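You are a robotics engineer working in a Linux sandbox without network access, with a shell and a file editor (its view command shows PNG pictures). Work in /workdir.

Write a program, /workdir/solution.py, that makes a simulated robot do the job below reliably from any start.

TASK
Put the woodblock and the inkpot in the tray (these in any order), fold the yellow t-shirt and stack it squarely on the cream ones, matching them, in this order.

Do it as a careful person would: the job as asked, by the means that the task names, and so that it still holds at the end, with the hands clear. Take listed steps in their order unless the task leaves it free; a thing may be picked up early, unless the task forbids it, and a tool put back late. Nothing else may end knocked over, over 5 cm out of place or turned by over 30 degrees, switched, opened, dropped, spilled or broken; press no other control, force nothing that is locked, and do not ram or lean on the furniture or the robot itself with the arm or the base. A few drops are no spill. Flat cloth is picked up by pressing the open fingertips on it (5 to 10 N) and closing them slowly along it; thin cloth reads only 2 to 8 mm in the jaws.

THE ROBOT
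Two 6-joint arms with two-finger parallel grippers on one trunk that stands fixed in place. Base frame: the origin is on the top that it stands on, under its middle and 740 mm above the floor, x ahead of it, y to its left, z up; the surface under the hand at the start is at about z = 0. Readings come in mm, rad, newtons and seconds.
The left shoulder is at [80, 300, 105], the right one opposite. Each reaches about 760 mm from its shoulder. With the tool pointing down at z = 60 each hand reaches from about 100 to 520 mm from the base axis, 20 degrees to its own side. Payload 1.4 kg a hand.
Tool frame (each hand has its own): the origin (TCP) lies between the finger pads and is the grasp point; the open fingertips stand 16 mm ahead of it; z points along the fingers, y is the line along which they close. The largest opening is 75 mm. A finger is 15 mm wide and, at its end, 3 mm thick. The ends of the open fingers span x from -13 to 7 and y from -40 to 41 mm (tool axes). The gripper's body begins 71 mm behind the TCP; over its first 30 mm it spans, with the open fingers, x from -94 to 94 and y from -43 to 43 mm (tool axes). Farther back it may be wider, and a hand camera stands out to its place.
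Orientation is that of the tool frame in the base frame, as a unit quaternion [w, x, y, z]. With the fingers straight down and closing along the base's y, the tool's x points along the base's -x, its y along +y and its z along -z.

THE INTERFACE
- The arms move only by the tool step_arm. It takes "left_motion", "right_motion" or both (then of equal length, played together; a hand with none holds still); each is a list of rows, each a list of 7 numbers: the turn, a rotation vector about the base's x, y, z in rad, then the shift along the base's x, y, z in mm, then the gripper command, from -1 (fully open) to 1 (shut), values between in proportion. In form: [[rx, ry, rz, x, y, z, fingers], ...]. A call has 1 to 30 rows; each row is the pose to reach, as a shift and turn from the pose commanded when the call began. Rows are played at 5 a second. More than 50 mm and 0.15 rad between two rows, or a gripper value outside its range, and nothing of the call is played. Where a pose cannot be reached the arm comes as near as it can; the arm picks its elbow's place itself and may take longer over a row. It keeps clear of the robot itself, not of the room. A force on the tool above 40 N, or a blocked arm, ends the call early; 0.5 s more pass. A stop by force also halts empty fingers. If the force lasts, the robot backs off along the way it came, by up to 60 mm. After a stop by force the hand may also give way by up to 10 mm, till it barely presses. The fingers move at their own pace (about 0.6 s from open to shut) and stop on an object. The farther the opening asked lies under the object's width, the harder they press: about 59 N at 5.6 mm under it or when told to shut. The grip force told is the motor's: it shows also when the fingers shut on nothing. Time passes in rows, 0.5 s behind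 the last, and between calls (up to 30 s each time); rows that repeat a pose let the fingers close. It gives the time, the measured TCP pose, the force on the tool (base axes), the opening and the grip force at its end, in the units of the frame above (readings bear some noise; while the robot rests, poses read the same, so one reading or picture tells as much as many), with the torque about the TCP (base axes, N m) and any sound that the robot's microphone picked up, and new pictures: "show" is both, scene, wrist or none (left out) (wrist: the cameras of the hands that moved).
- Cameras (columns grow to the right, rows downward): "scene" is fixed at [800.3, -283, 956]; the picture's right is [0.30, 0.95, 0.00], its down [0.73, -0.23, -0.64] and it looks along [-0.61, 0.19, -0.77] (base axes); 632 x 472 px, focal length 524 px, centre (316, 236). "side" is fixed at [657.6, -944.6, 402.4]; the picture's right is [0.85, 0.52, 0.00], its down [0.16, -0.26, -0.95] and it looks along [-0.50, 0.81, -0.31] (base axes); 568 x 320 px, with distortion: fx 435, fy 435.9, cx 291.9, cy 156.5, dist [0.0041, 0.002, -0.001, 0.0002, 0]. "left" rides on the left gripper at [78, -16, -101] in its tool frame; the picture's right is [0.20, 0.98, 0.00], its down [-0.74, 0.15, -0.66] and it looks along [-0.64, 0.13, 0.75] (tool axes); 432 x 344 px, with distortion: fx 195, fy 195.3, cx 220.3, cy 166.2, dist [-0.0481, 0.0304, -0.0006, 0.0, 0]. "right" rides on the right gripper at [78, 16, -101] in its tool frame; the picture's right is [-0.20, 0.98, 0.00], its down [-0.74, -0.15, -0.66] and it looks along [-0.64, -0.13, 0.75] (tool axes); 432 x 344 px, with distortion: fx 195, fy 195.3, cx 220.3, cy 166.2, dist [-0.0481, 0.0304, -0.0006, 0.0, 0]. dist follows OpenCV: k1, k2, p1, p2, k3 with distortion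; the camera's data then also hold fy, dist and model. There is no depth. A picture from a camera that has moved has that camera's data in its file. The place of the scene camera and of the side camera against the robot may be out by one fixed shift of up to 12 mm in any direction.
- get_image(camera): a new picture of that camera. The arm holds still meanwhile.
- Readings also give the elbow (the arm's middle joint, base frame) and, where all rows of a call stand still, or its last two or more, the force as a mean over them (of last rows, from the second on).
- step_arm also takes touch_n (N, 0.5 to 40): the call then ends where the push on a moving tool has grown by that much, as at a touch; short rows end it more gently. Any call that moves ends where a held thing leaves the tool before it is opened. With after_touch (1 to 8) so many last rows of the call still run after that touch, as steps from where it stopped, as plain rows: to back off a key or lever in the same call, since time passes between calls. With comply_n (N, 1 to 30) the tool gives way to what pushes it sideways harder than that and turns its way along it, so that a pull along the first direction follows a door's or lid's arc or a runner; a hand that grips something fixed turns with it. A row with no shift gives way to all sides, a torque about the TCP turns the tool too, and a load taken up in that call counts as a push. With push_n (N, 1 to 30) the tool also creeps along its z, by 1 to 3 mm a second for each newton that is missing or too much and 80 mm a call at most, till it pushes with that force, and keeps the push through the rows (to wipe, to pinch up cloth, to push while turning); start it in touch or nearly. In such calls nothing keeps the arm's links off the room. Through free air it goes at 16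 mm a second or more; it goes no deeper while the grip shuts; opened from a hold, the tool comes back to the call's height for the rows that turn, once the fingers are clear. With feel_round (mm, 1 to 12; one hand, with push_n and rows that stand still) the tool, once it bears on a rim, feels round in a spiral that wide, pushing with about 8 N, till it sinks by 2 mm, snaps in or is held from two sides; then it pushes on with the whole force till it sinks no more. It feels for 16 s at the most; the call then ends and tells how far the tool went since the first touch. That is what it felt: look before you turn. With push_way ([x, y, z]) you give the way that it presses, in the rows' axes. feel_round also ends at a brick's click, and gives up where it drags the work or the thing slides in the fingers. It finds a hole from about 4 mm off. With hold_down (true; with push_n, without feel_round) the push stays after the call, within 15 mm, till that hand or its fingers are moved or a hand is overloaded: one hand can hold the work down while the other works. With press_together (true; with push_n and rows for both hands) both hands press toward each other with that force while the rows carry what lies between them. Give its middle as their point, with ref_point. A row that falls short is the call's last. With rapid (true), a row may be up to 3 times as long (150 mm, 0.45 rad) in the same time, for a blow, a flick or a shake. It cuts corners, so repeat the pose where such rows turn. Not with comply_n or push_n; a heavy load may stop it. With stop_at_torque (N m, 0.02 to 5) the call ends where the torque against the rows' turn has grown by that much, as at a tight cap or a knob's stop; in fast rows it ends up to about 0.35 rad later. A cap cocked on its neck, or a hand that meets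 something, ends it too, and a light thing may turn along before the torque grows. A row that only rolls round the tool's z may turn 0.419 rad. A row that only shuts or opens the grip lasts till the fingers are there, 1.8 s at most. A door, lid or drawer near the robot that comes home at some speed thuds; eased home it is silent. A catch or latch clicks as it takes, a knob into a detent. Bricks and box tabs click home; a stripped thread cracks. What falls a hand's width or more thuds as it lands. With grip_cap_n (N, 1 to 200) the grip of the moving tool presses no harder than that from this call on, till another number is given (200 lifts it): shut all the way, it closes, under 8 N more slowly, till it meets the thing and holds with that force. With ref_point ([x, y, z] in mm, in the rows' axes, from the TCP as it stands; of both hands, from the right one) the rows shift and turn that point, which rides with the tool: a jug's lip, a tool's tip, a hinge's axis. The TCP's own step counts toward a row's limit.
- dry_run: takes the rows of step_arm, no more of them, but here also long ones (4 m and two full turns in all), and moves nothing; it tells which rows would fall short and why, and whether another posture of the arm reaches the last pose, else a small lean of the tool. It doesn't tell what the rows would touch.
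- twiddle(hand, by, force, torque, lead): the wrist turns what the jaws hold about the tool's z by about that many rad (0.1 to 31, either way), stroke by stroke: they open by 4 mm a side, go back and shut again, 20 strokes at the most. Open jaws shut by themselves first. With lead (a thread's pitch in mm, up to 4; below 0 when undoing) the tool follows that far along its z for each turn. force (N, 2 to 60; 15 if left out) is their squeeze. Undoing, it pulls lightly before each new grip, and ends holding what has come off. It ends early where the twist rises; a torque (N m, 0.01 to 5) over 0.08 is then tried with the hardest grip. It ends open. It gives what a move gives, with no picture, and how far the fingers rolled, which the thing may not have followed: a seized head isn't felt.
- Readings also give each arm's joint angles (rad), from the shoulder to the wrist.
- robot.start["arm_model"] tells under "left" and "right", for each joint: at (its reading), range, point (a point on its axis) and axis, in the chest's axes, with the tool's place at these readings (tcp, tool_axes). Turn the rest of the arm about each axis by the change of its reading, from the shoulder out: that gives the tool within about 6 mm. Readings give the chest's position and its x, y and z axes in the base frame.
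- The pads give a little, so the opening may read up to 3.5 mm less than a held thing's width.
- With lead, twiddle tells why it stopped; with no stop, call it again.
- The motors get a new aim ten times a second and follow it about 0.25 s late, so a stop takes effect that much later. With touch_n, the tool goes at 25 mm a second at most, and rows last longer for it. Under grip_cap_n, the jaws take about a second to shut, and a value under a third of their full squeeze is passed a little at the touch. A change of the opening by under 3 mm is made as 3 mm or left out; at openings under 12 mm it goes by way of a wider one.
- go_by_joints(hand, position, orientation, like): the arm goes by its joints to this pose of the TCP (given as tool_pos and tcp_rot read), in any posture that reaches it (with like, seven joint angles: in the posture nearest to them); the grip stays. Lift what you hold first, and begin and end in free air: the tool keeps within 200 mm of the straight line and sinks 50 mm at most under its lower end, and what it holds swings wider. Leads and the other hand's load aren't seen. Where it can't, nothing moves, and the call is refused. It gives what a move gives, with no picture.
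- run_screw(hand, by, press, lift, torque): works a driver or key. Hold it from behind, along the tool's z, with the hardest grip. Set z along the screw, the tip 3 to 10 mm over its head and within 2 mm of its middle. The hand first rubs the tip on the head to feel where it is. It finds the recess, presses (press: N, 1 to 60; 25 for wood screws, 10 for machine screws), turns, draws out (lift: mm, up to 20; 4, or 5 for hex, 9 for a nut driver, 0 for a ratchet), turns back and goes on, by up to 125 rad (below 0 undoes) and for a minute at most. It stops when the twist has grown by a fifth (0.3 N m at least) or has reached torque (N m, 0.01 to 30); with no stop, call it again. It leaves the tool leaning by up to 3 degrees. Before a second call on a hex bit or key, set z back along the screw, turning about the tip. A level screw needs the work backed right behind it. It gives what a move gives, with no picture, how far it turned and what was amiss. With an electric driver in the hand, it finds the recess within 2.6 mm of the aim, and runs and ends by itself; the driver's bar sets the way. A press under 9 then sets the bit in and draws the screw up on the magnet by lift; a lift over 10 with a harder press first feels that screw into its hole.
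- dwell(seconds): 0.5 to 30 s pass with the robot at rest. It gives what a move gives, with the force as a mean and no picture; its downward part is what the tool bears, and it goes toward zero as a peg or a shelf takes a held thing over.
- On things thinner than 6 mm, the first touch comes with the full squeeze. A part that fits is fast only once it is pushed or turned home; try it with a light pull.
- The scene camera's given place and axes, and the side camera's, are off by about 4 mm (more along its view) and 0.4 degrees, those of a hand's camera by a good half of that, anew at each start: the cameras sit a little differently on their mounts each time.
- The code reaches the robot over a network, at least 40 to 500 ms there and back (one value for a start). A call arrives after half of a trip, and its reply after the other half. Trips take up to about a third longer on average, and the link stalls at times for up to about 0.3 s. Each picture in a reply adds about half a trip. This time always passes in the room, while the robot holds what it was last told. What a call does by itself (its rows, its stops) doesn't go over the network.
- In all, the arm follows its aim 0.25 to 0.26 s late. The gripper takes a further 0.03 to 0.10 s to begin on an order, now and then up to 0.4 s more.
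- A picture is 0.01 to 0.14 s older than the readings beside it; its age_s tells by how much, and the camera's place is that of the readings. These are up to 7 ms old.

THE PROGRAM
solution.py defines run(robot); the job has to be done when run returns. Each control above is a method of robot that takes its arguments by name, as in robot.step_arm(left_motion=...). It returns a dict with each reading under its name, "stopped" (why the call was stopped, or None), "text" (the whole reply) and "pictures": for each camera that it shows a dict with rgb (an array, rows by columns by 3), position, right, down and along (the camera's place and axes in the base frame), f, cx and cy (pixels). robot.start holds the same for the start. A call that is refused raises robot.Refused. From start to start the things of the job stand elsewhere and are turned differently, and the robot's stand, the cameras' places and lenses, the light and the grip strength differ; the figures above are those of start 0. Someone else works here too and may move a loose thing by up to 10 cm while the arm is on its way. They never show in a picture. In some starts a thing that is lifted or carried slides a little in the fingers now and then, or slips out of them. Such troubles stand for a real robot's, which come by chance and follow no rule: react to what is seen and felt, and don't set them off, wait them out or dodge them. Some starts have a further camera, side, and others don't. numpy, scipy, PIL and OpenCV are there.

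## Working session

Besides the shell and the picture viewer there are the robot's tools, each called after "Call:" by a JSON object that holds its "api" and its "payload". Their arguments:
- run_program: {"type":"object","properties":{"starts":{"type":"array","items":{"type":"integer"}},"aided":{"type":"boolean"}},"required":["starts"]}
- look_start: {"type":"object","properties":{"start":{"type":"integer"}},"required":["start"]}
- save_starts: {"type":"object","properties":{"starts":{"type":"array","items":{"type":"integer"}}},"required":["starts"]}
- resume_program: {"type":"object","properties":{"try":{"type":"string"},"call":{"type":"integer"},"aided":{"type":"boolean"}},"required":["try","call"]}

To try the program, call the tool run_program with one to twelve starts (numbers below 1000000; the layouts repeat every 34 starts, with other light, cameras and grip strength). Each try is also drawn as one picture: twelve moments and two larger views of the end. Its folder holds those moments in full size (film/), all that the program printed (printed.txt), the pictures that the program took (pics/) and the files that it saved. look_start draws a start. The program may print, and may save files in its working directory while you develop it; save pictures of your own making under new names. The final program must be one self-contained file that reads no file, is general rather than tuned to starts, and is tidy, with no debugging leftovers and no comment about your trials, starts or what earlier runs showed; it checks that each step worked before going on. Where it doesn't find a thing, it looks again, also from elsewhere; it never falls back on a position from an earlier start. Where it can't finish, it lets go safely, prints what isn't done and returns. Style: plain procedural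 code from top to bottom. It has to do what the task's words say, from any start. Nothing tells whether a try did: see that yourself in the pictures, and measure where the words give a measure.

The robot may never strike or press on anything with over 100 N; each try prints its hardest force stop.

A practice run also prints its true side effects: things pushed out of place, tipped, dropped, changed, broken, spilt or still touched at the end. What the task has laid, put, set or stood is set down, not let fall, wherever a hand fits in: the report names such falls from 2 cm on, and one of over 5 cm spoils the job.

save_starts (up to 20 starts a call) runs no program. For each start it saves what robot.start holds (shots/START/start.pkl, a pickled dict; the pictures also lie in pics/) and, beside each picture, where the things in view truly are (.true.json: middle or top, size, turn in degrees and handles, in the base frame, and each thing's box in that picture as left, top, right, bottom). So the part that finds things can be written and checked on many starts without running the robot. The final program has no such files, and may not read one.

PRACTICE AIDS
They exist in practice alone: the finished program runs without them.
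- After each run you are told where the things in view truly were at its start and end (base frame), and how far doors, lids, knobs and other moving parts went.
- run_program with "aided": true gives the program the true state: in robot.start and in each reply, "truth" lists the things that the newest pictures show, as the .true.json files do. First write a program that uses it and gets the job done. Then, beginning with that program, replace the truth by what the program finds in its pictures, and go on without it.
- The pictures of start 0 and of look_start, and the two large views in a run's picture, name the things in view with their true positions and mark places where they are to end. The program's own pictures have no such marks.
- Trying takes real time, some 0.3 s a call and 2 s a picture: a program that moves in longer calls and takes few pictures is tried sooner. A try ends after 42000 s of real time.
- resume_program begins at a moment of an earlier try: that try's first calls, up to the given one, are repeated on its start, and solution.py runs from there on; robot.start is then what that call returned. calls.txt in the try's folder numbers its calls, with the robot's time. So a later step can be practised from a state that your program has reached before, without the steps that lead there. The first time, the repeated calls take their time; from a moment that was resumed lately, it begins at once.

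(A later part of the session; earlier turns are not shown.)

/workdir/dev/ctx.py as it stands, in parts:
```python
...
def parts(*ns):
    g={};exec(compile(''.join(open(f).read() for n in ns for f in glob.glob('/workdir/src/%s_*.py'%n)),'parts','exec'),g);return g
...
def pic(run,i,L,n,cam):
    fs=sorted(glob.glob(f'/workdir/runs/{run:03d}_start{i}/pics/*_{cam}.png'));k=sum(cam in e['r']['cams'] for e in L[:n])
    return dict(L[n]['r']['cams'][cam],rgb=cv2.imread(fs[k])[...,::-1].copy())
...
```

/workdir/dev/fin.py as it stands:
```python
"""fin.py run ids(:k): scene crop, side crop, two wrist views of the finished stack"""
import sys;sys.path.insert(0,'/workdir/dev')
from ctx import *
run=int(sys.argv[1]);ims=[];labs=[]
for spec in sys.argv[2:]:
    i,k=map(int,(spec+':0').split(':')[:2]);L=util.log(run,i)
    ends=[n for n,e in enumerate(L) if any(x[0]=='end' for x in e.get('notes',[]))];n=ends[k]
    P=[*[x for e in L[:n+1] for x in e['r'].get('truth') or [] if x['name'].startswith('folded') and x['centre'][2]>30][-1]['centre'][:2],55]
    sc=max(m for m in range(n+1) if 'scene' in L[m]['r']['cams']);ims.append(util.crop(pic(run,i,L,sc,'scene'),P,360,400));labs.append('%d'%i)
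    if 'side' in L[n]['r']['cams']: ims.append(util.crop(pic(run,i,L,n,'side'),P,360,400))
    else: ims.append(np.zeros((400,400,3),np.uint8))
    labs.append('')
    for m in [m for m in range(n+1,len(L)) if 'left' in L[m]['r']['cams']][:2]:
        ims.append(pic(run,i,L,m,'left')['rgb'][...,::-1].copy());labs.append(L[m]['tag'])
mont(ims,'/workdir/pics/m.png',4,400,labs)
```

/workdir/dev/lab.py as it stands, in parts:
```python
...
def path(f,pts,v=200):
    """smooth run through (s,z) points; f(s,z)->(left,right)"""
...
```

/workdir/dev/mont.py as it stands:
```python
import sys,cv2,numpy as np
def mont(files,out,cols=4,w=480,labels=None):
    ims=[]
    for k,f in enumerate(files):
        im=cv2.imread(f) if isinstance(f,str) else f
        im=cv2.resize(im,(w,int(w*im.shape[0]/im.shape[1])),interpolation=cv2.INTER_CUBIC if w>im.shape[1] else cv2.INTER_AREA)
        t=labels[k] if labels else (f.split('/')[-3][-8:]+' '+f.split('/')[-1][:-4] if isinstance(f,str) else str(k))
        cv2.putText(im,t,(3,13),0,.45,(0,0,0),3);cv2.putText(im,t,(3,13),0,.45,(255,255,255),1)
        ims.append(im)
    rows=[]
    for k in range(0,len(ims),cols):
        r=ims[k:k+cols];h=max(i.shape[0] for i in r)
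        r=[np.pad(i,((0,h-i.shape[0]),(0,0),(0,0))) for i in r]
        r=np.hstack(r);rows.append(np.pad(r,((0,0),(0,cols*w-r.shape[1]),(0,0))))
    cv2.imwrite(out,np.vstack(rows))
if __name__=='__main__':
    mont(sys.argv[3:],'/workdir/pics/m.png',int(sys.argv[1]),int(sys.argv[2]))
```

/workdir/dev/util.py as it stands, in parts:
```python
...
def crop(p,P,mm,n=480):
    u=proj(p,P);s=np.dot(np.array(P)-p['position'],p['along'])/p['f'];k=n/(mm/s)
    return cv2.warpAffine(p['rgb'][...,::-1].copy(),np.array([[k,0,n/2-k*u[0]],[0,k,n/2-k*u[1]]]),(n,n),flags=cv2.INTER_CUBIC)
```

View /workdir/pics/a.png

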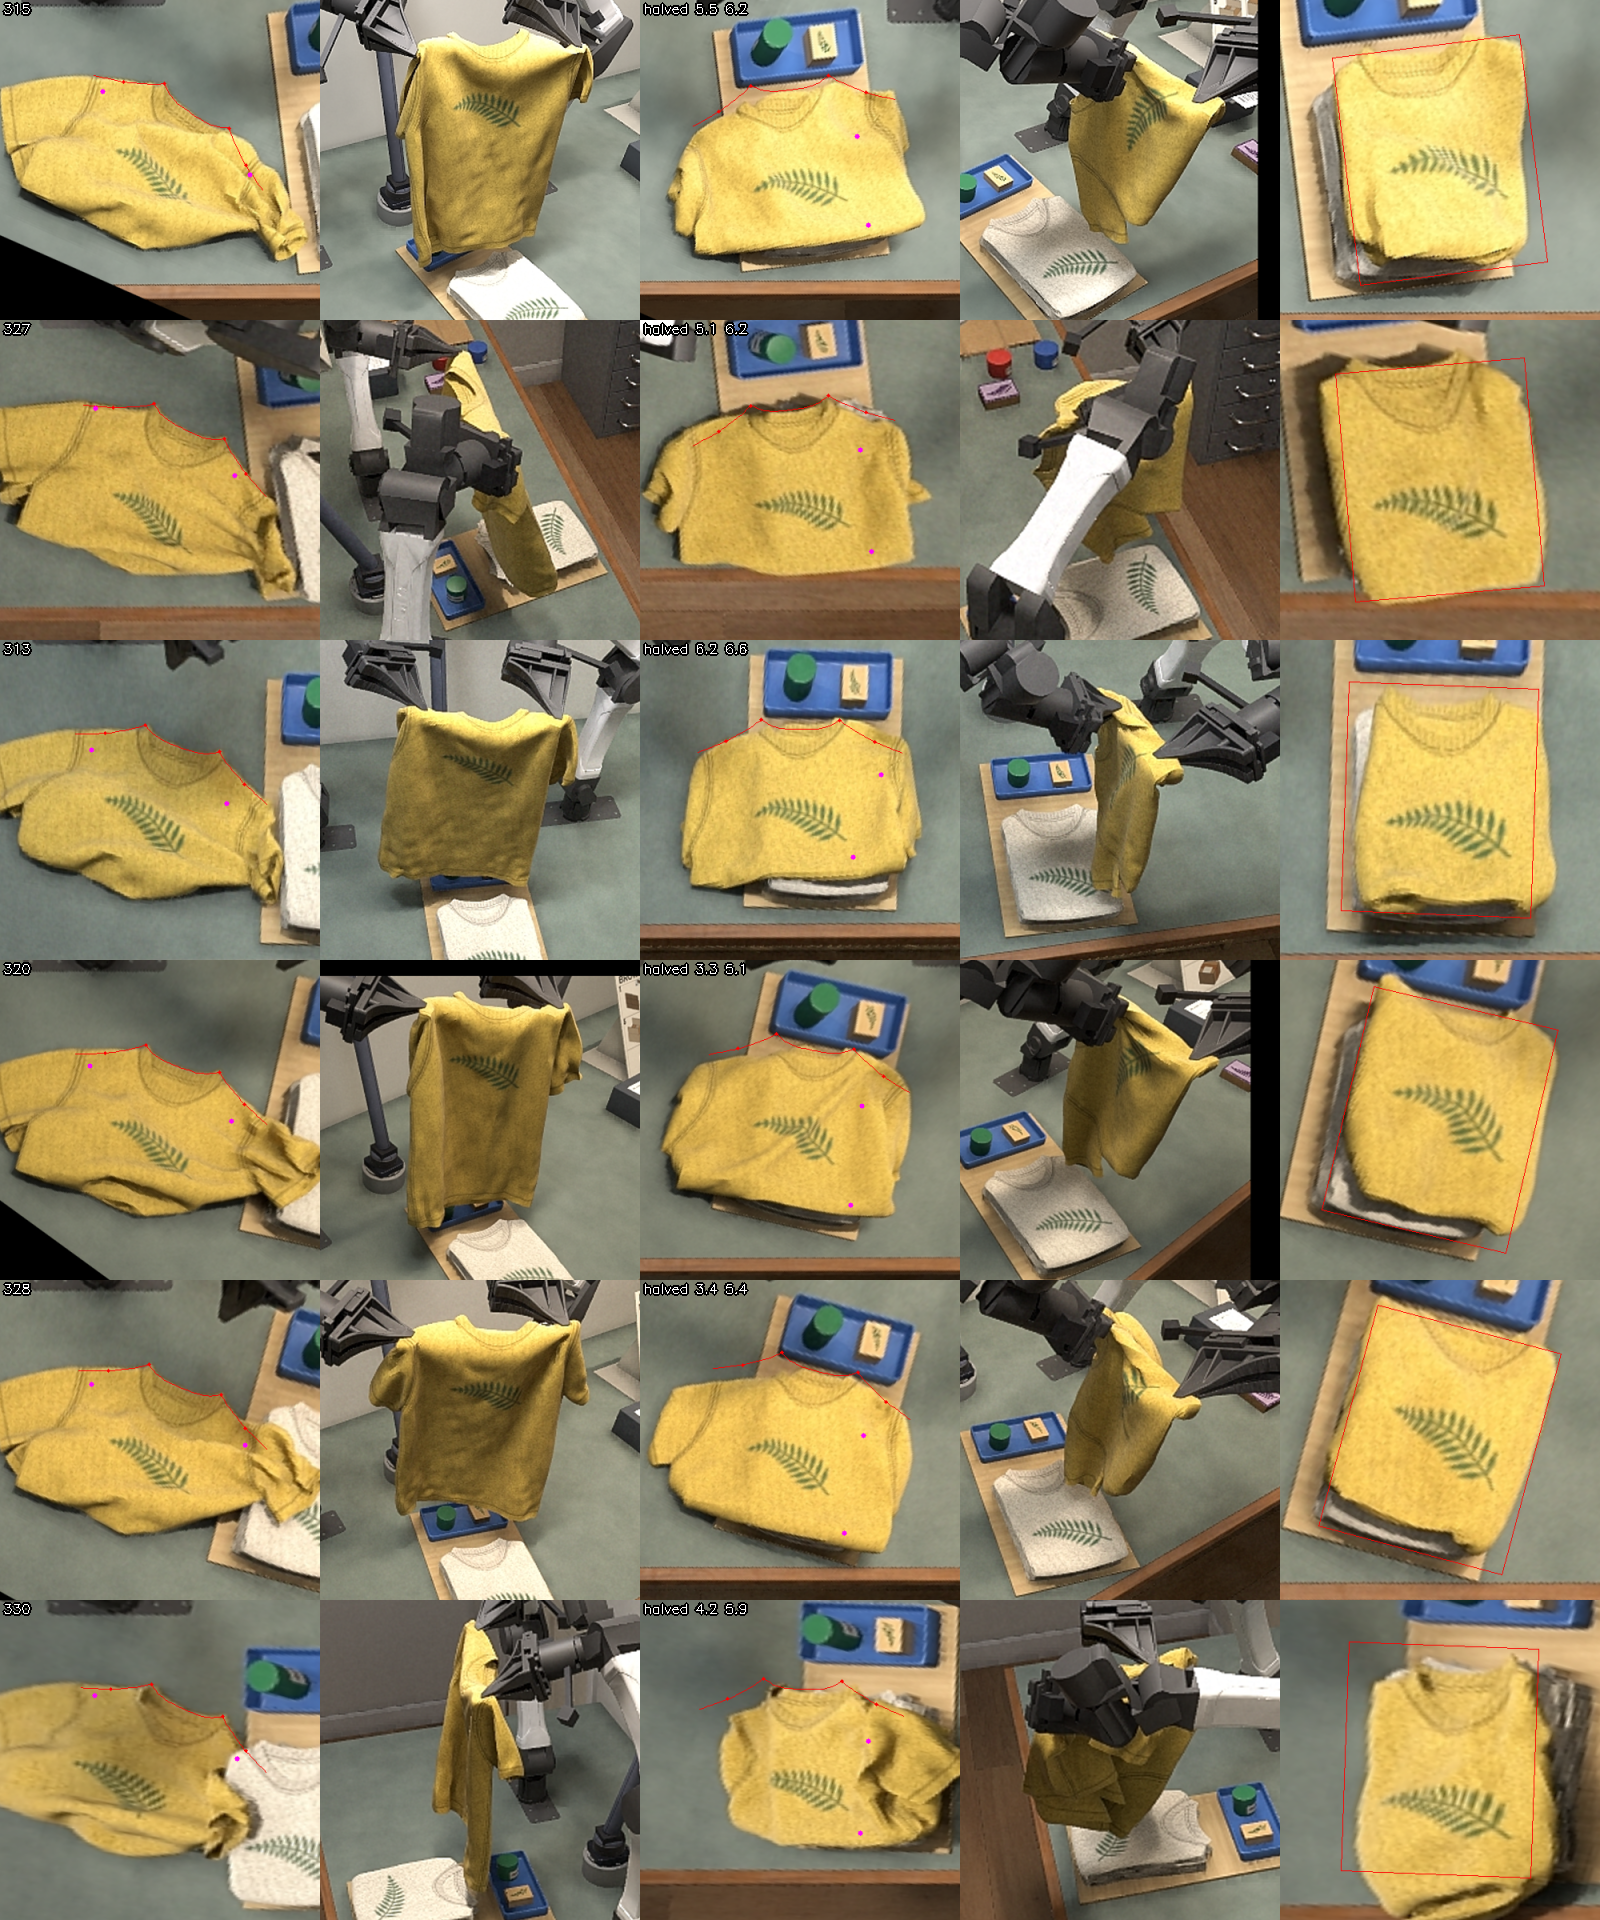

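View /workdir/pics/b.png

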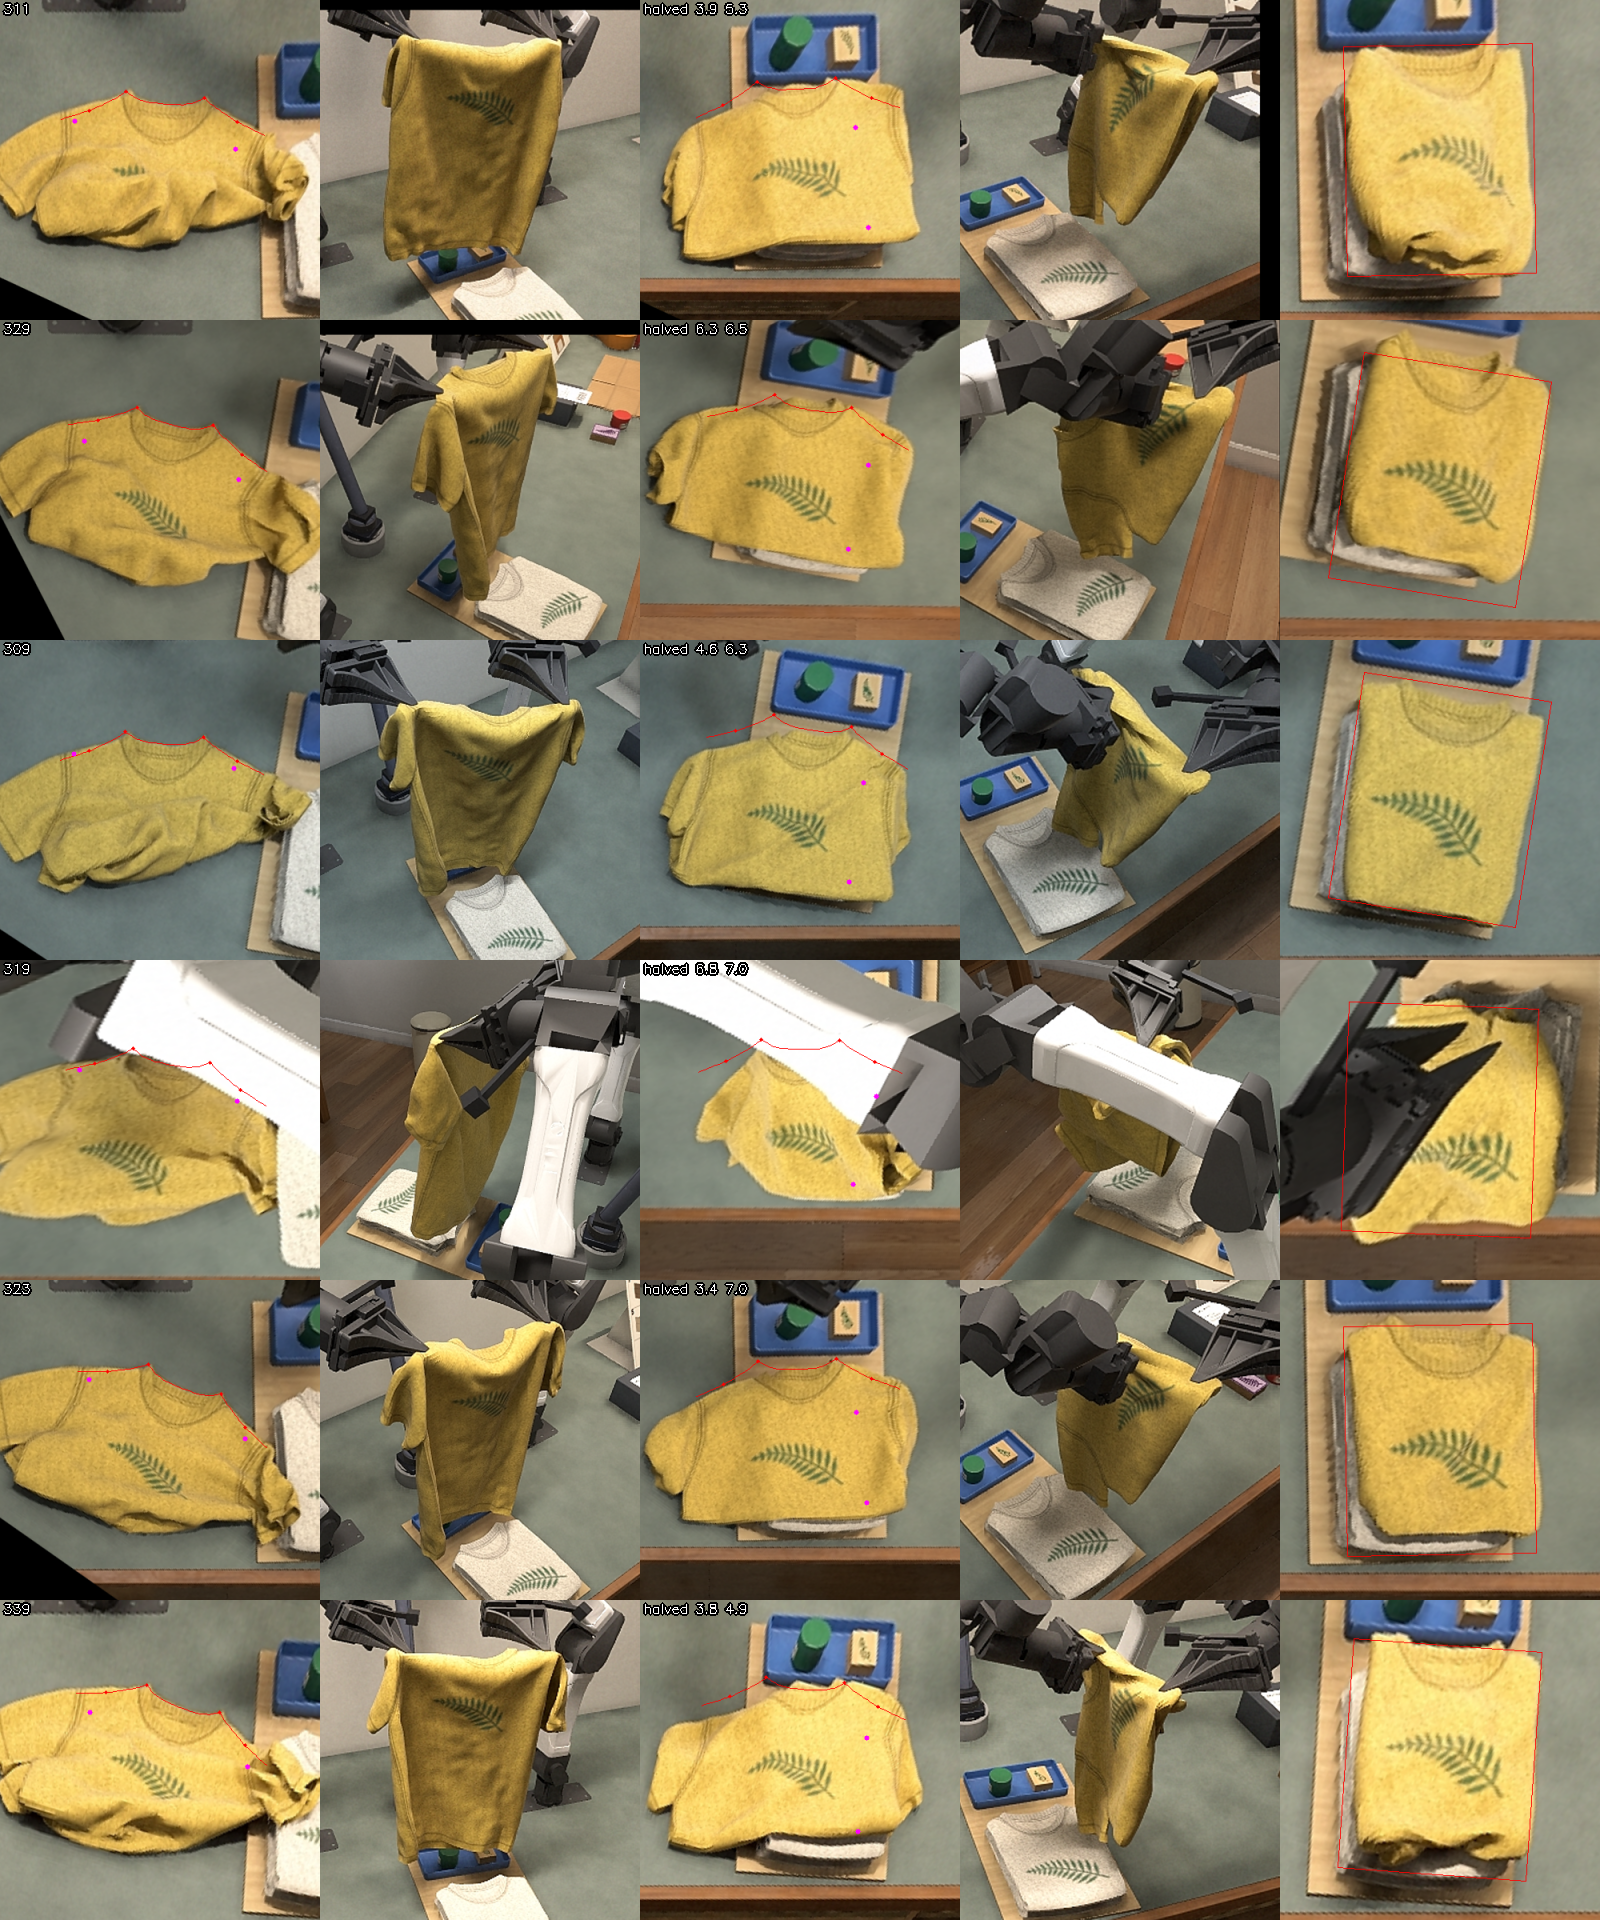

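```bash
cd /workdir; python3 dev/fin.py 21 330 311 319 315; cp pics/m.png pics/a.png; python3 dev/fin.py 21 313 339 320 327; cp pics/m.png pics/b.png
```

```text
(no output)
```

View /workdir/pics/a.png

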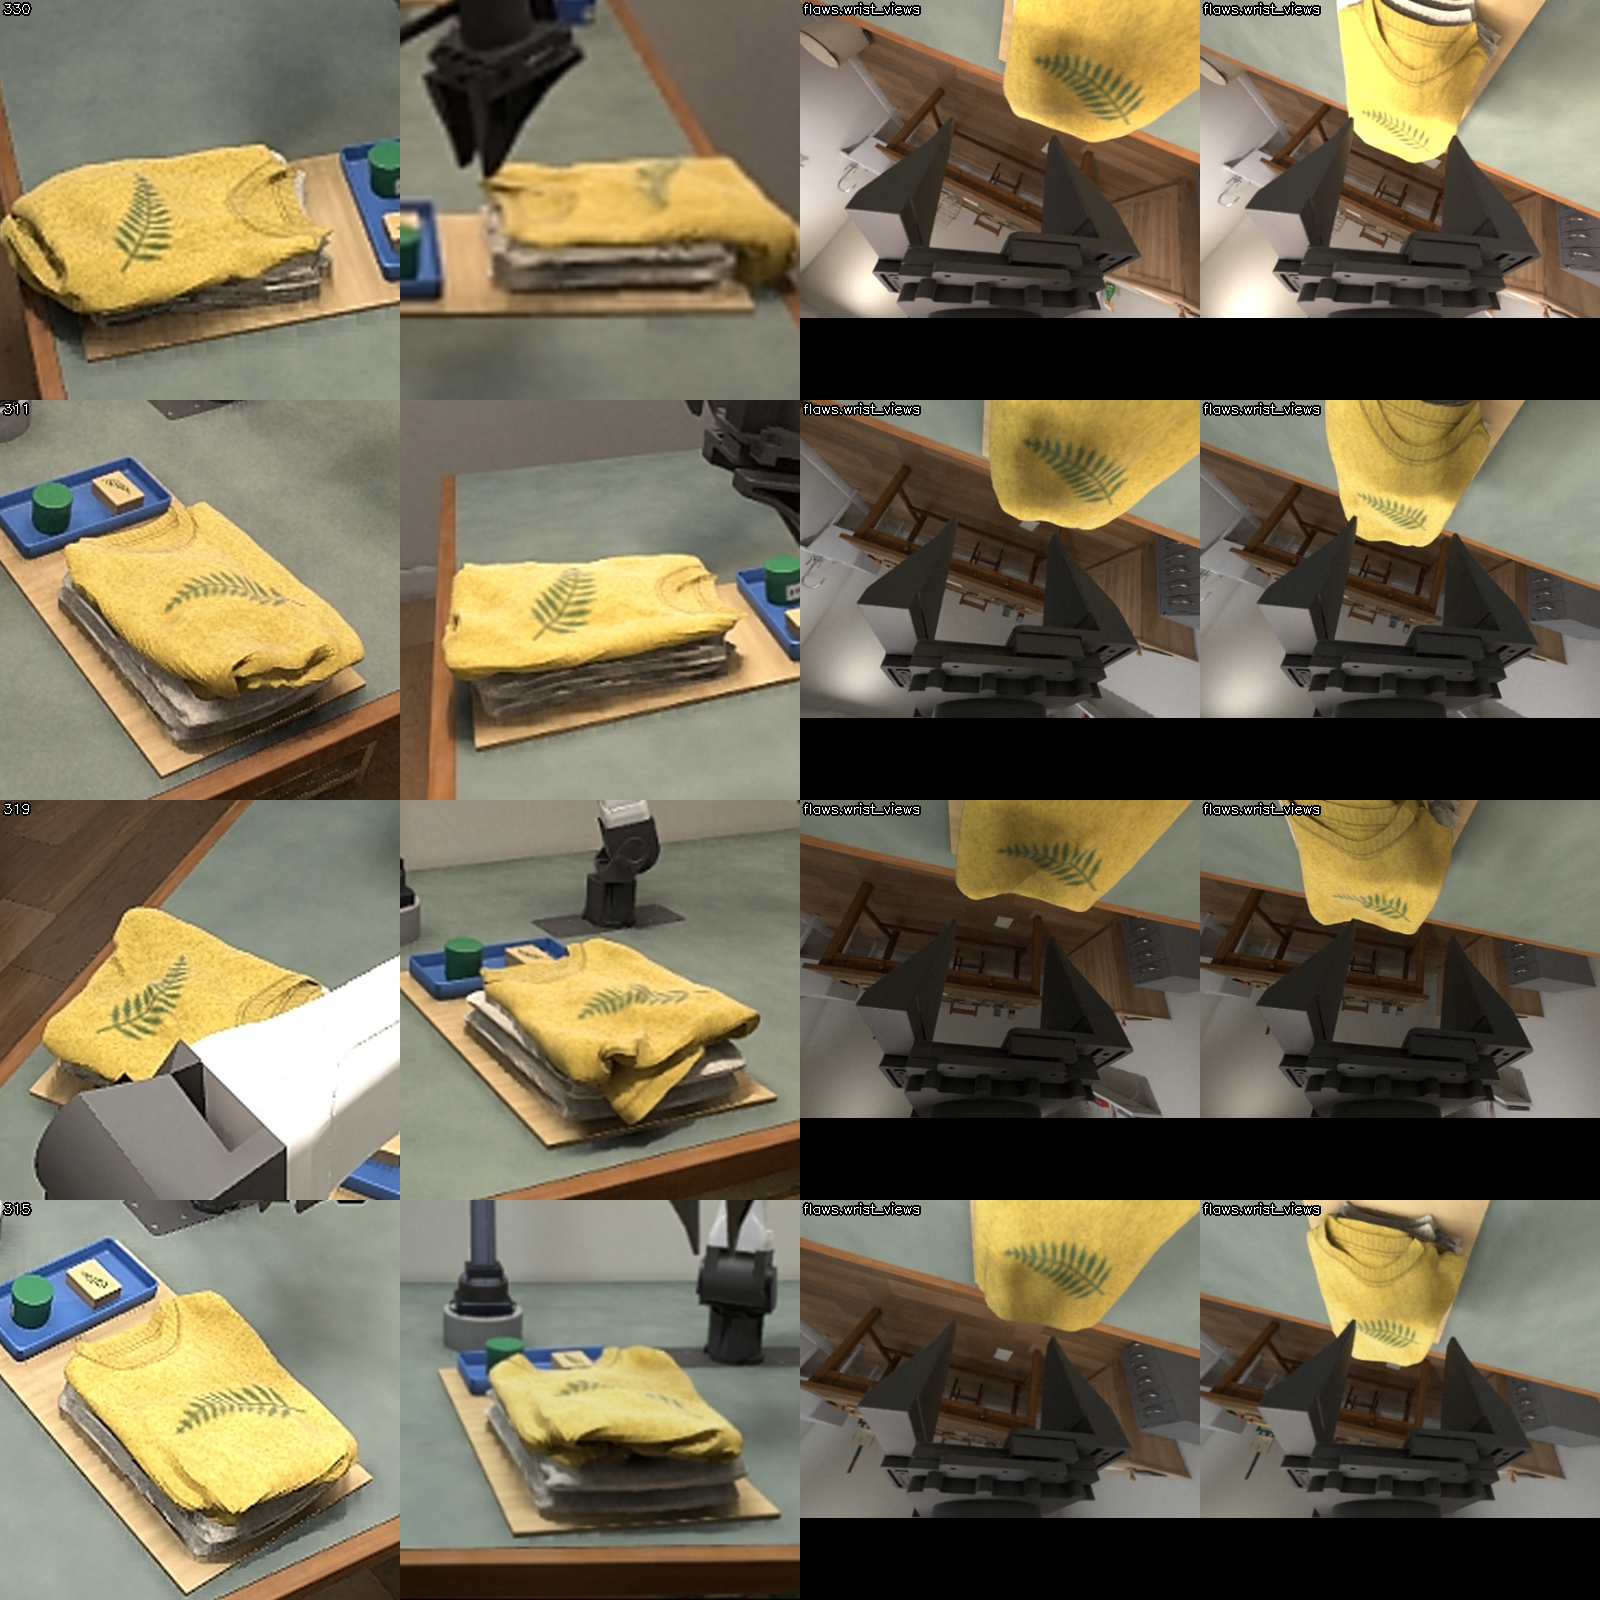

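View /workdir/pics/b.png

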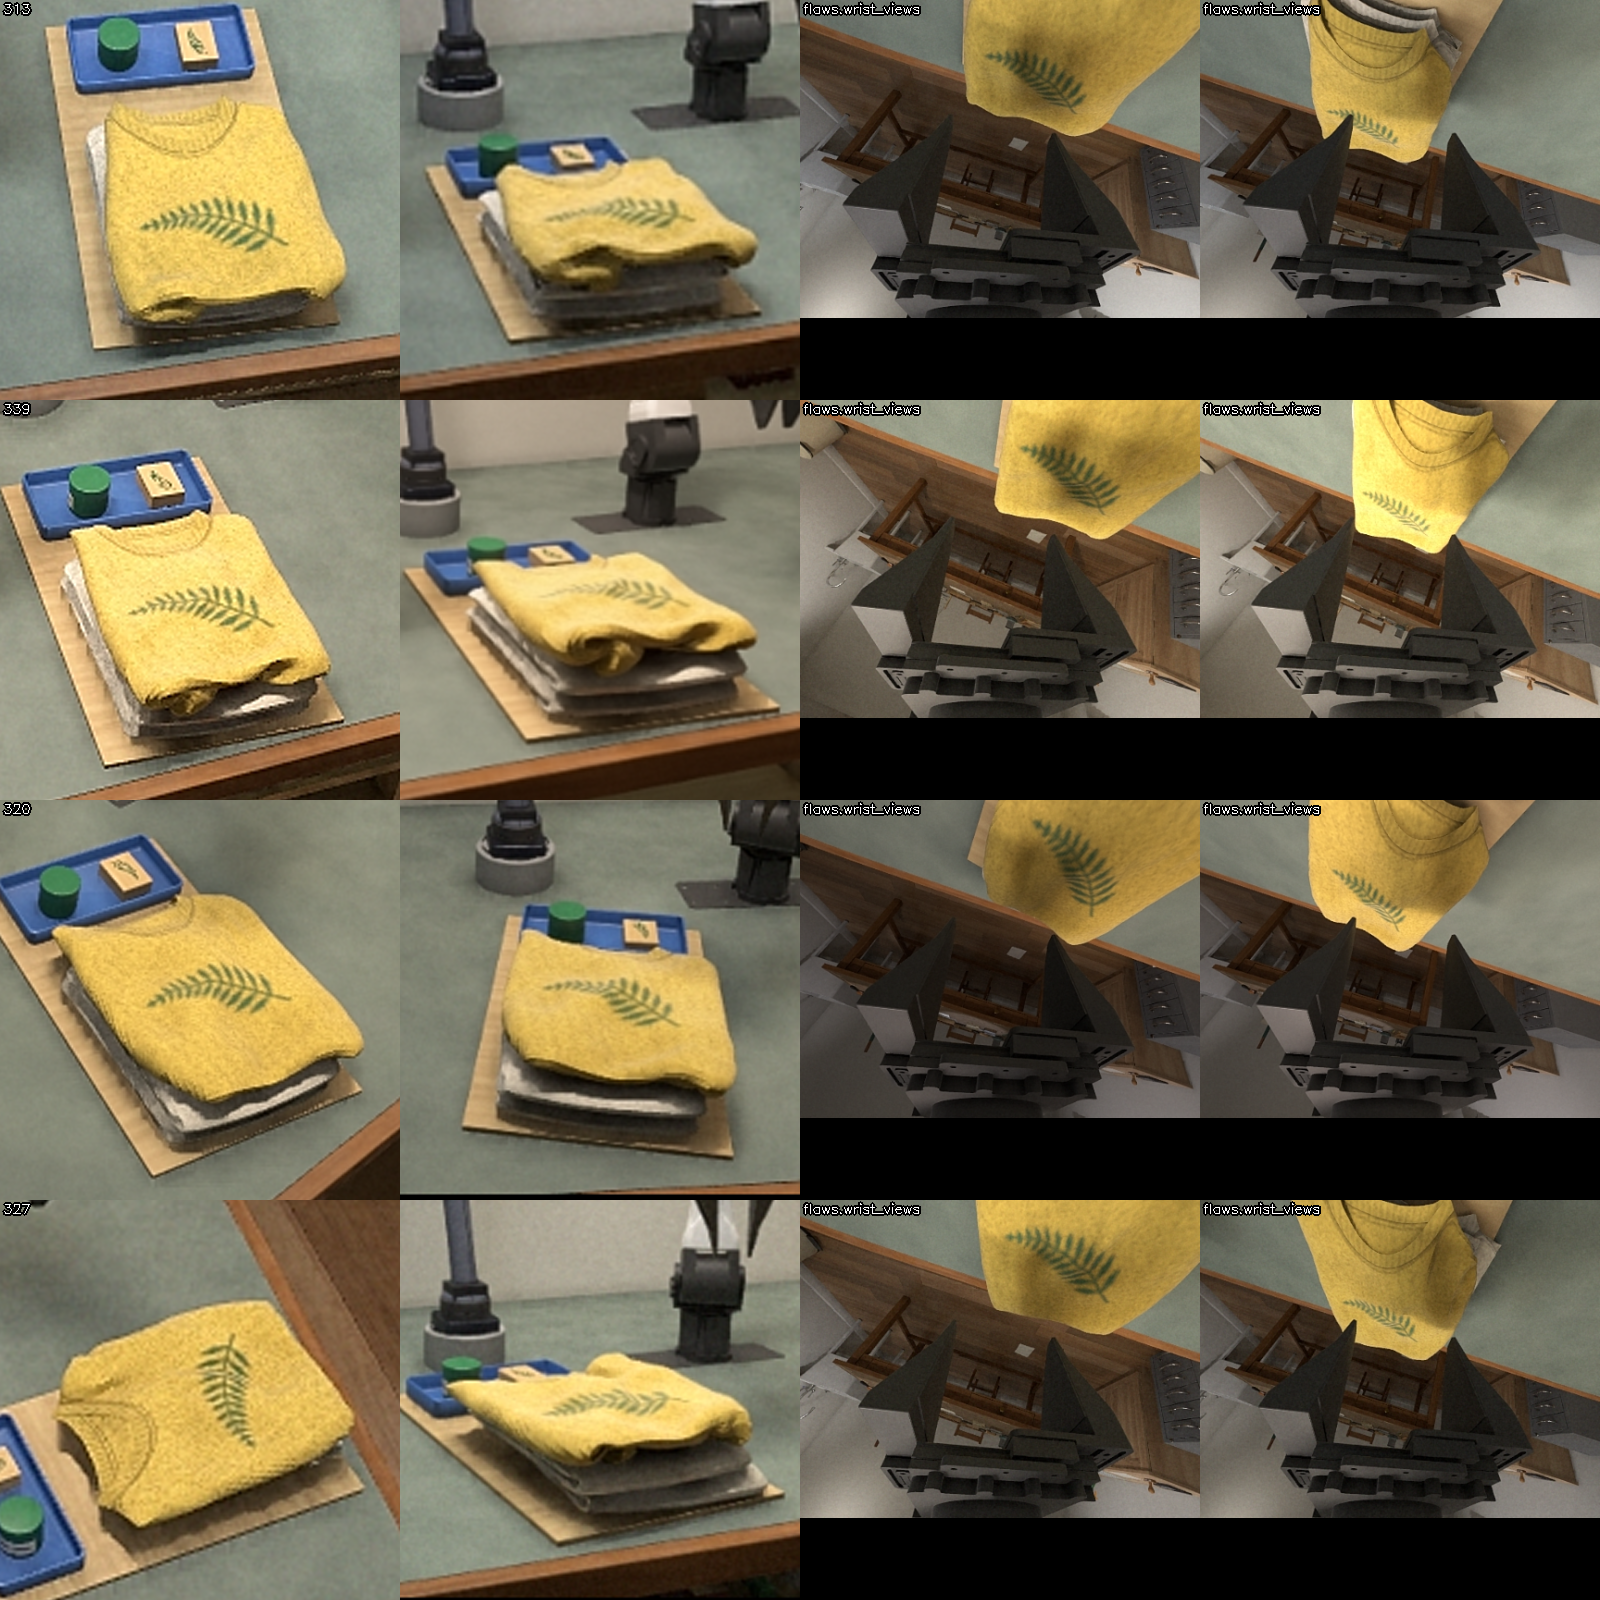

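```bash
cd /workdir; cat dev/strip.py dev/ctx.py dev/t9.py; cat runs/021_start330/calls.txt | sed -n 28,70p | cut -c1-150
```

```text
"""strip.py run tagprefix ids.. : crops of every side/scene picture from a tag on"""
import sys;sys.path.insert(0,'/workdir/dev')
from ctx import *
run=int(sys.argv[1]);pre=sys.argv[2];cam=sys.argv[3];mm=float(sys.argv[4]);ims=[];labs=[];N=0;rows=[]
for i in map(int,sys.argv[5:]):
    L=util.log(run,i);row=[]
    for n,e in enumerate(L):
        if any(e['tag'].startswith(p) for p in pre.split(',')) and cam in e['r']['cams']:
            c=pic(run,i,L,n,cam);y=[util.yel(x) for x in L[:n+1] if util.yel(x)][-1]
            row.append((util.crop(c,np.array(y['centre']),mm,380) if cam in('side','scene') else cv2.resize(c['rgb'][...,::-1],(380,380)),'%d %d %s'%(i,n,e['tag'][-12:])))
    rows.append(row)
N=min(max(map(len,rows)),5)
for r in rows:
    r=r[:N]+[(np.zeros((380,380,3),np.uint8),'')]*(N-len(r));ims+=[x[0] for x in r];labs+=[x[1] for x in r]
mont(ims,'/workdir/pics/m.png',N,380,labs)
"""the program's functions, with the readings of a logged call"""
import sys;sys.path.insert(0,'/workdir/dev');import util,numpy as np,cv2,glob
from mont import mont
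def prog(f='/workdir/solution.py'):
    g={};exec(compile(open(f).read(),f,'exec'),g);return g
def parts(*ns):
    g={};exec(compile(''.join(open(f).read() for n in ns for f in glob.glob('/workdir/src/%s_*.py'%n)),'parts','exec'),g);return g
def begin(g,s):
    now=g['now'];now.clear();now.update(s);now['opening']={'left':75.,'right':75.};now['scene']=s['pictures']['scene']
    if 'table_hues' in g: now['table']={c:g['table_hues'](s['pictures'][c]) for c in('scene','left','right')};now['scene shift']=np.zeros(3)
def pic(run,i,L,n,cam):
    fs=sorted(glob.glob(f'/workdir/runs/{run:03d}_start{i}/pics/*_{cam}.png'));k=sum(cam in e['r']['cams'] for e in L[:n])
    return dict(L[n]['r']['cams'][cam],rgb=cv2.imread(fs[k])[...,::-1].copy())
def at(g,run,i,tag,k=-1):
    """sets now[] to the state after that call; returns the log entry"""
    L=util.log(run,i);idx=tag if isinstance(tag,int) else [n for n,e in enumerate(L) if e['tag']==tag and (e['r']['cams'] or 'left_tool_pos' in e['r'])][k];now=g['now']
    begin(g,dict(L[0]['r'],pictures={c:pic(run,i,L,0,c) for c in L[0]['r']['cams']}))
    for e in L[:idx+1]: now.update({a:b for a,b in e['r'].items() if a!='cams'})
    now['pictures']={c:pic(run,i,L,idx,c) for c in L[idx]['r']['cams']};now['opening']=L[idx].get('opening');now.update(L[idx].get('state',{}));return L[idx]
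def pose(x,k=90): return np.array([*x['centre'][:2],x['yaw']%180-k])
"""shoulders: scene from above with its collar fit (red), wrist views with local fits (blue), aims (magenta). specs id:k"""
import sys;sys.path.insert(0,'/workdir/dev')
from ctx import *
g=parts('a','b','c','e');globals().update({k:v for k,v in g.items() if k[0]!='_'});run=int(sys.argv[1]);ims=[];labs=[]
np.set_printoptions(precision=0,suppress=True,linewidth=200,legacy='1.25')
N=400
def top(c,t,R,z,sh=None):
    st=np.arange(N)*2*R/N-R;G=t[:2]+np.stack(np.meshgrid(st,st,indexing='ij'),-1)
    im=from_above(c,c['rgb'][...,::-1],z,G).astype(np.uint8)
    if sh is not None:
        v=read_map(sh,G);im[abs(v)<.05]//=2
        cv2.drawContours(im,cv2.findContours((v>0).astype(np.uint8),cv2.RETR_LIST,cv2.CHAIN_APPROX_NONE)[0],-1,(0,255,0),1)
    return im,lambda P:(((np.asarray(P)[...,:2]-t[:2])[...,::-1]+R)*N/2/R).astype(np.int32)
def line(im,px,fr,cc):
    a=np.arange(-140,141,4.);cv2.polylines(im,[px(np.array([placed(fr,np.interp(abs(v),EDGE_ACROSS,EDGE_BELOW),v) for v in a]))],False,cc,1)
    for v in(-102,-54,54,102): cv2.circle(im,tuple(px(placed(fr,np.interp(abs(v),EDGE_ACROSS,EDGE_BELOW),v))),2,cc,-1)
if __name__=='__main__':
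  for spec in sys.argv[2:]:
    i,k=map(int,(spec+':0').split(':')[:2]);L=util.log(run,i)
    idx=[n for n,e in enumerate(L) if e['tag']=='take_shoulders.hover'][k]
    c1=[n for e in L[:idx] for n in e.get('notes',[]) if n[0]=='collar1'][-1];col=c1[2];c2=[n for n in L[idx]['notes'] if n[0]=='collar2']
    at(g,run,i,idx+1);aims={h:tip_of(h) for h in HANDS}
    at(g,run,i,max(n for n in range(idx) if 'scene' in L[n]['r']['cams']));c=look('scene');z=4 if aims['left'][2]<40 else 60
    im,px=top(c,placed(col,90,0),220,z);line(im,px,col,(0,0,255))
    for h in HANDS: cv2.circle(im,tuple(px(aims[h])),3,(255,0,255),-1)
    ims.append(im);labs.append('%d scene %.1f %s'%(i,c1[1],now['scene shift'][:2]))
    at(g,run,i,idx)
    for h,n2 in zip(HANDS,c2):
        c=look(h);t=tip_of(h);sh=shirt_map(c,z)*(np.linalg.norm(GRID-t[:2],axis=-1)<125)
        im,px=top(c,t,130,z,sh);line(im,px,col,(0,0,255));line(im,px,(*placed(col,*n2[2]),col[2]),(255,0,0));cv2.circle(im,tuple(px(aims[h])),3,(255,0,255),-1)
        ims.append(im);labs.append('%d %s %s %.1f'%(i,h[0],n2[2].round(),n2[1]))
  mont(ims,'/workdir/pics/m.png',int(__import__('os').environ.get('C',3)),N,labs)
28 71.3 s step_arm
29 73.2 s step_arm
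30 76.4 s step_arm
31 80.1 s step_arm
32 83.3 s step_arm
33 86.8 s step_arm
34 88.4 s step_arm
35 95.8 s step_arm
36 100.8 s step_arm
37 102.7 s step_arm
38 105.6 s step_arm
39 110.0 s step_arm
40 112.0 s step_arm
41 115.9 s step_arm
42 120.8 s step_arm
43 121.2 s get_image
44 125.2 s step_arm
45 125.7 s get_image
46 128.3 s step_arm
47 129.6 s step_arm
48 131.4 s step_arm
49 135.1 s step_arm
50 138.0 s step_arm
51 139.7 s step_arm
52 143.5 s step_arm
53 146.2 s step_arm
54 148.1 s step_arm
55 151.3 s step_arm
56 153.2 s step_arm
57 154.4 s step_arm
58 162.3 s step_arm
59 166.1 s step_arm
60 166.5 s get_image
61 169.0 s step_arm
62 169.4 s get_image
63 171.6 s step_arm
64 172.6 s step_arm
65 174.3 s step_arm
66 174.7 s get_image
67 175.2 s get_image
68 177.8 s step_arm
69 185.1 s step_arm
70 187.3 s step_arm
```

```bash
cd /workdir; cat > dev/all.py <<'E'
"""all.py run id tagprefixes: every picture of these tags, with the hands' tips and the truth"""
import sys;sys.path.insert(0,'/workdir/dev')
from ctx import *
np.set_printoptions(precision=0,suppress=True,linewidth=200,legacy='1.25')
run,i=int(sys.argv[1]),int(sys.argv[2]);L=util.log(run,i);ims=[];labs=[];g=parts('a');mm=float(sys.argv[4]) if len(sys.argv)>4 else 520
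for n,e in enumerate(L):
    if not any(e['tag'].startswith(p) for p in sys.argv[3].split(',')): continue
    r=e['r']
    if 'left_tool_pos' in r:
        g['now'].update(r);print(n,e['tag'],*[(g['tip_of'](h),np.array(g['attitude_of'](h)),r[h+'_grip_width']) for h in('left','right')],[x for x in e.get('notes',[]) if x[0] in('aim','collar2','held')] or '')
    for cam in r['cams']:
        c=pic(run,i,L,n,cam);y=[util.yel(x) for x in L[:n+1] if util.yel(x)][-1]
        ims.append(util.crop(c,np.array(y['centre']),mm,400) if cam in('side','scene') else cv2.resize(c['rgb'][::-1,::-1,::-1],(400,400)));labs.append('%d %s %s'%(n,cam,e['tag'][-16:]))
mont(ims,'/workdir/pics/m.png',5,380,labs)
E
python3 dev/all.py 21 330 see_collar,take_sh,halve,take_side,fold_sides,pat.pat
```

```text
38 see_collar.clear_view (array([216., 457., 174.]), array([45., 16., -5.]), 75.0) (array([ 273., -242.,  171.]), array([15., 15., -9.]), 40.3) 
39 take_shoulders.hover (array([ 295., -117.,   31.]), array([-124.,   15.,   -1.]), 59.9) (array([ 201., -335.,   35.]), array([-85., -10.,  -0.]), 59.9) [('collar2', 0, array([ -1., -11.])), ('collar2', 0, array([1., 6.]))]
40 take_shoulders.pinch (array([ 294., -124.,   14.]), array([-125.,   15.,    1.]), 28.0) (array([ 204., -329.,    8.]), array([-85., -10.,  -0.]), 27.7) 
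41 take_shoulders.pinch (array([ 297., -130.,   10.]), array([-125.,   16.,    3.]), 2.2) (array([ 210., -326.,    3.]), array([-85., -11.,   1.]), 2.5) [('held', {'left': 2.2, 'right': 2.5})]
42 halve.carry (array([275.,  97., 483.]), array([-99.,   9.,  72.]), 2.2) (array([ 227., -123.,  492.]), array([-60.,  19.,  74.]), 2.2) 
44 halve.carry (array([533.,  59., 240.]), array([-99.,  -0.,  50.]), 2.2) (array([ 518., -162.,  229.]), array([-59.,  21.,  34.]), 2.2) 
46 halve.carry (array([327.,  59.,  75.]), array([-99.,   5.,   1.]), 2.2) (array([ 336., -161.,   78.]), array([-59.,  -0.,   1.]), 2.2) 
47 halve.carry (array([313.,  56.,  60.]), array([-100.,    5.,    2.]), 2.2) (array([ 311., -160.,   55.]), array([-59.,  -0.,  -0.]), 2.2) 
48 halve.let_go (array([304.,  62.,  95.]), array([-99.,   5.,  -1.]), 34.2) (array([ 307., -160.,   98.]), array([-59.,  -0.,  -1.]), 34.2) 
49 halved_length.clear_view (array([215., 454., 175.]), array([45., 16., -0.]), 34.2) (array([ 253., -192.,  172.]), array([30., 16.,  5.]), 34.2) 
50 take_side.hover (array([468.,  35.,  86.]), array([-2., 20., -0.]), 59.6) (array([ 288., -301.,  169.]), array([ 1., 15.,  5.]), 34.2) [('aim', 'left', array([199.,  87.]), array([209.,  87.]))]
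51 take_side.pinch (array([480.,  39.,  56.]), array([-2., 20.,  0.]), 59.9) (array([ 288., -301.,  169.]), array([ 1., 15.,  5.]), 34.2) 
52 take_side.pinch (array([484.,  38.,  55.]), array([-2., 23., -1.]), 4.5) (array([ 289., -301.,  170.]), array([ 1., 15.,  5.]), 34.2) [('held', {'left': 4.5})]
53 take_side.hover (array([481.,  38.,  54.]), array([ -3.,  -1., -47.]), 4.2) (array([353.,  46.,  84.]), array([-2., 20.,  1.]), 60.2) [('aim', 'right', array([79., 87.]), array([69., 87.]))]
54 take_side.pinch (array([482.,  38.,  55.]), array([ -2.,  -1., -55.]), 4.2) (array([342.,  40.,  59.]), array([-2., 20.,  0.]), 60.2) 
55 take_side.pinch (array([482.,  38.,  55.]), array([ -2.,  -1., -55.]), 4.2) (array([346.,  50.,  56.]), array([-3., 22.,  3.]), 3.1) [('held', {'right': 3.1})]
56 take_side.let_go (array([482.,  38.,  55.]), array([ -2.,  -1., -55.]), 4.2) (array([331.,  38.,  78.]), array([-2., 20., -0.]), 60.2) 
57 take_side.pinch (array([482.,  38.,  55.]), array([ -3.,   0., -56.]), 4.2) (array([352.,  44.,  59.]), array([-2., 20.,  1.]), 60.2) 
58 take_side.pinch (array([482.,  38.,  55.]), array([ -3.,   1., -56.]), 4.2) (array([355.,  48.,  55.]), array([-3., 22.,  3.]), 5.9) [('held', {'right': 5.9})]
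59 fold_sides.carry (array([489.,  77., 386.]), array([  2.,  32., -72.]), 4.2) (array([351.,  53., 387.]), array([ 1.,  5., 71.]), 3.4) 
61 fold_sides.carry (array([ 484., -100.,  218.]), array([ -3.,  17., -61.]), 4.2) (array([ 350., -105.,  212.]), array([ 0.,  0., 46.]), 3.4) 
63 fold_sides.carry (array([491.,  63.,  73.]), array([ -0.,   5., -55.]), 4.2) (array([351.,  61.,  81.]), array([-1., 20.,  1.]), 3.4) 
64 fold_sides.carry (array([489.,  68.,  65.]), array([ -1.,   6., -55.]), 4.2) (array([352.,  69.,  61.]), array([-1., 20., -0.]), 3.4) 
65 fold_sides.let_go (array([488.,  90.,  99.]), array([ -1.,   4., -55.]), 24.1) (array([342.,  68., 101.]), array([-1., 20., -1.]), 24.1) 
69 pat.pat (array([412., -71., 113.]), array([-46.,  30.,  -0.]), 30.2) (array([ 290., -297.,  172.]), array([-0., 15.,  4.]), 24.1) 
70 pat.pat (array([343., -64., 119.]), array([-53.,  20.,  -0.]), 30.2) (array([ 290., -297.,  172.]), array([-0., 15.,  4.]), 24.1) 
72 pat.pat (array([291., 296., 164.]), array([-0., 15.,  0.]), 30.2) (array([478., -71., 117.]), array([29., 20.,  0.]), 30.2) 
```

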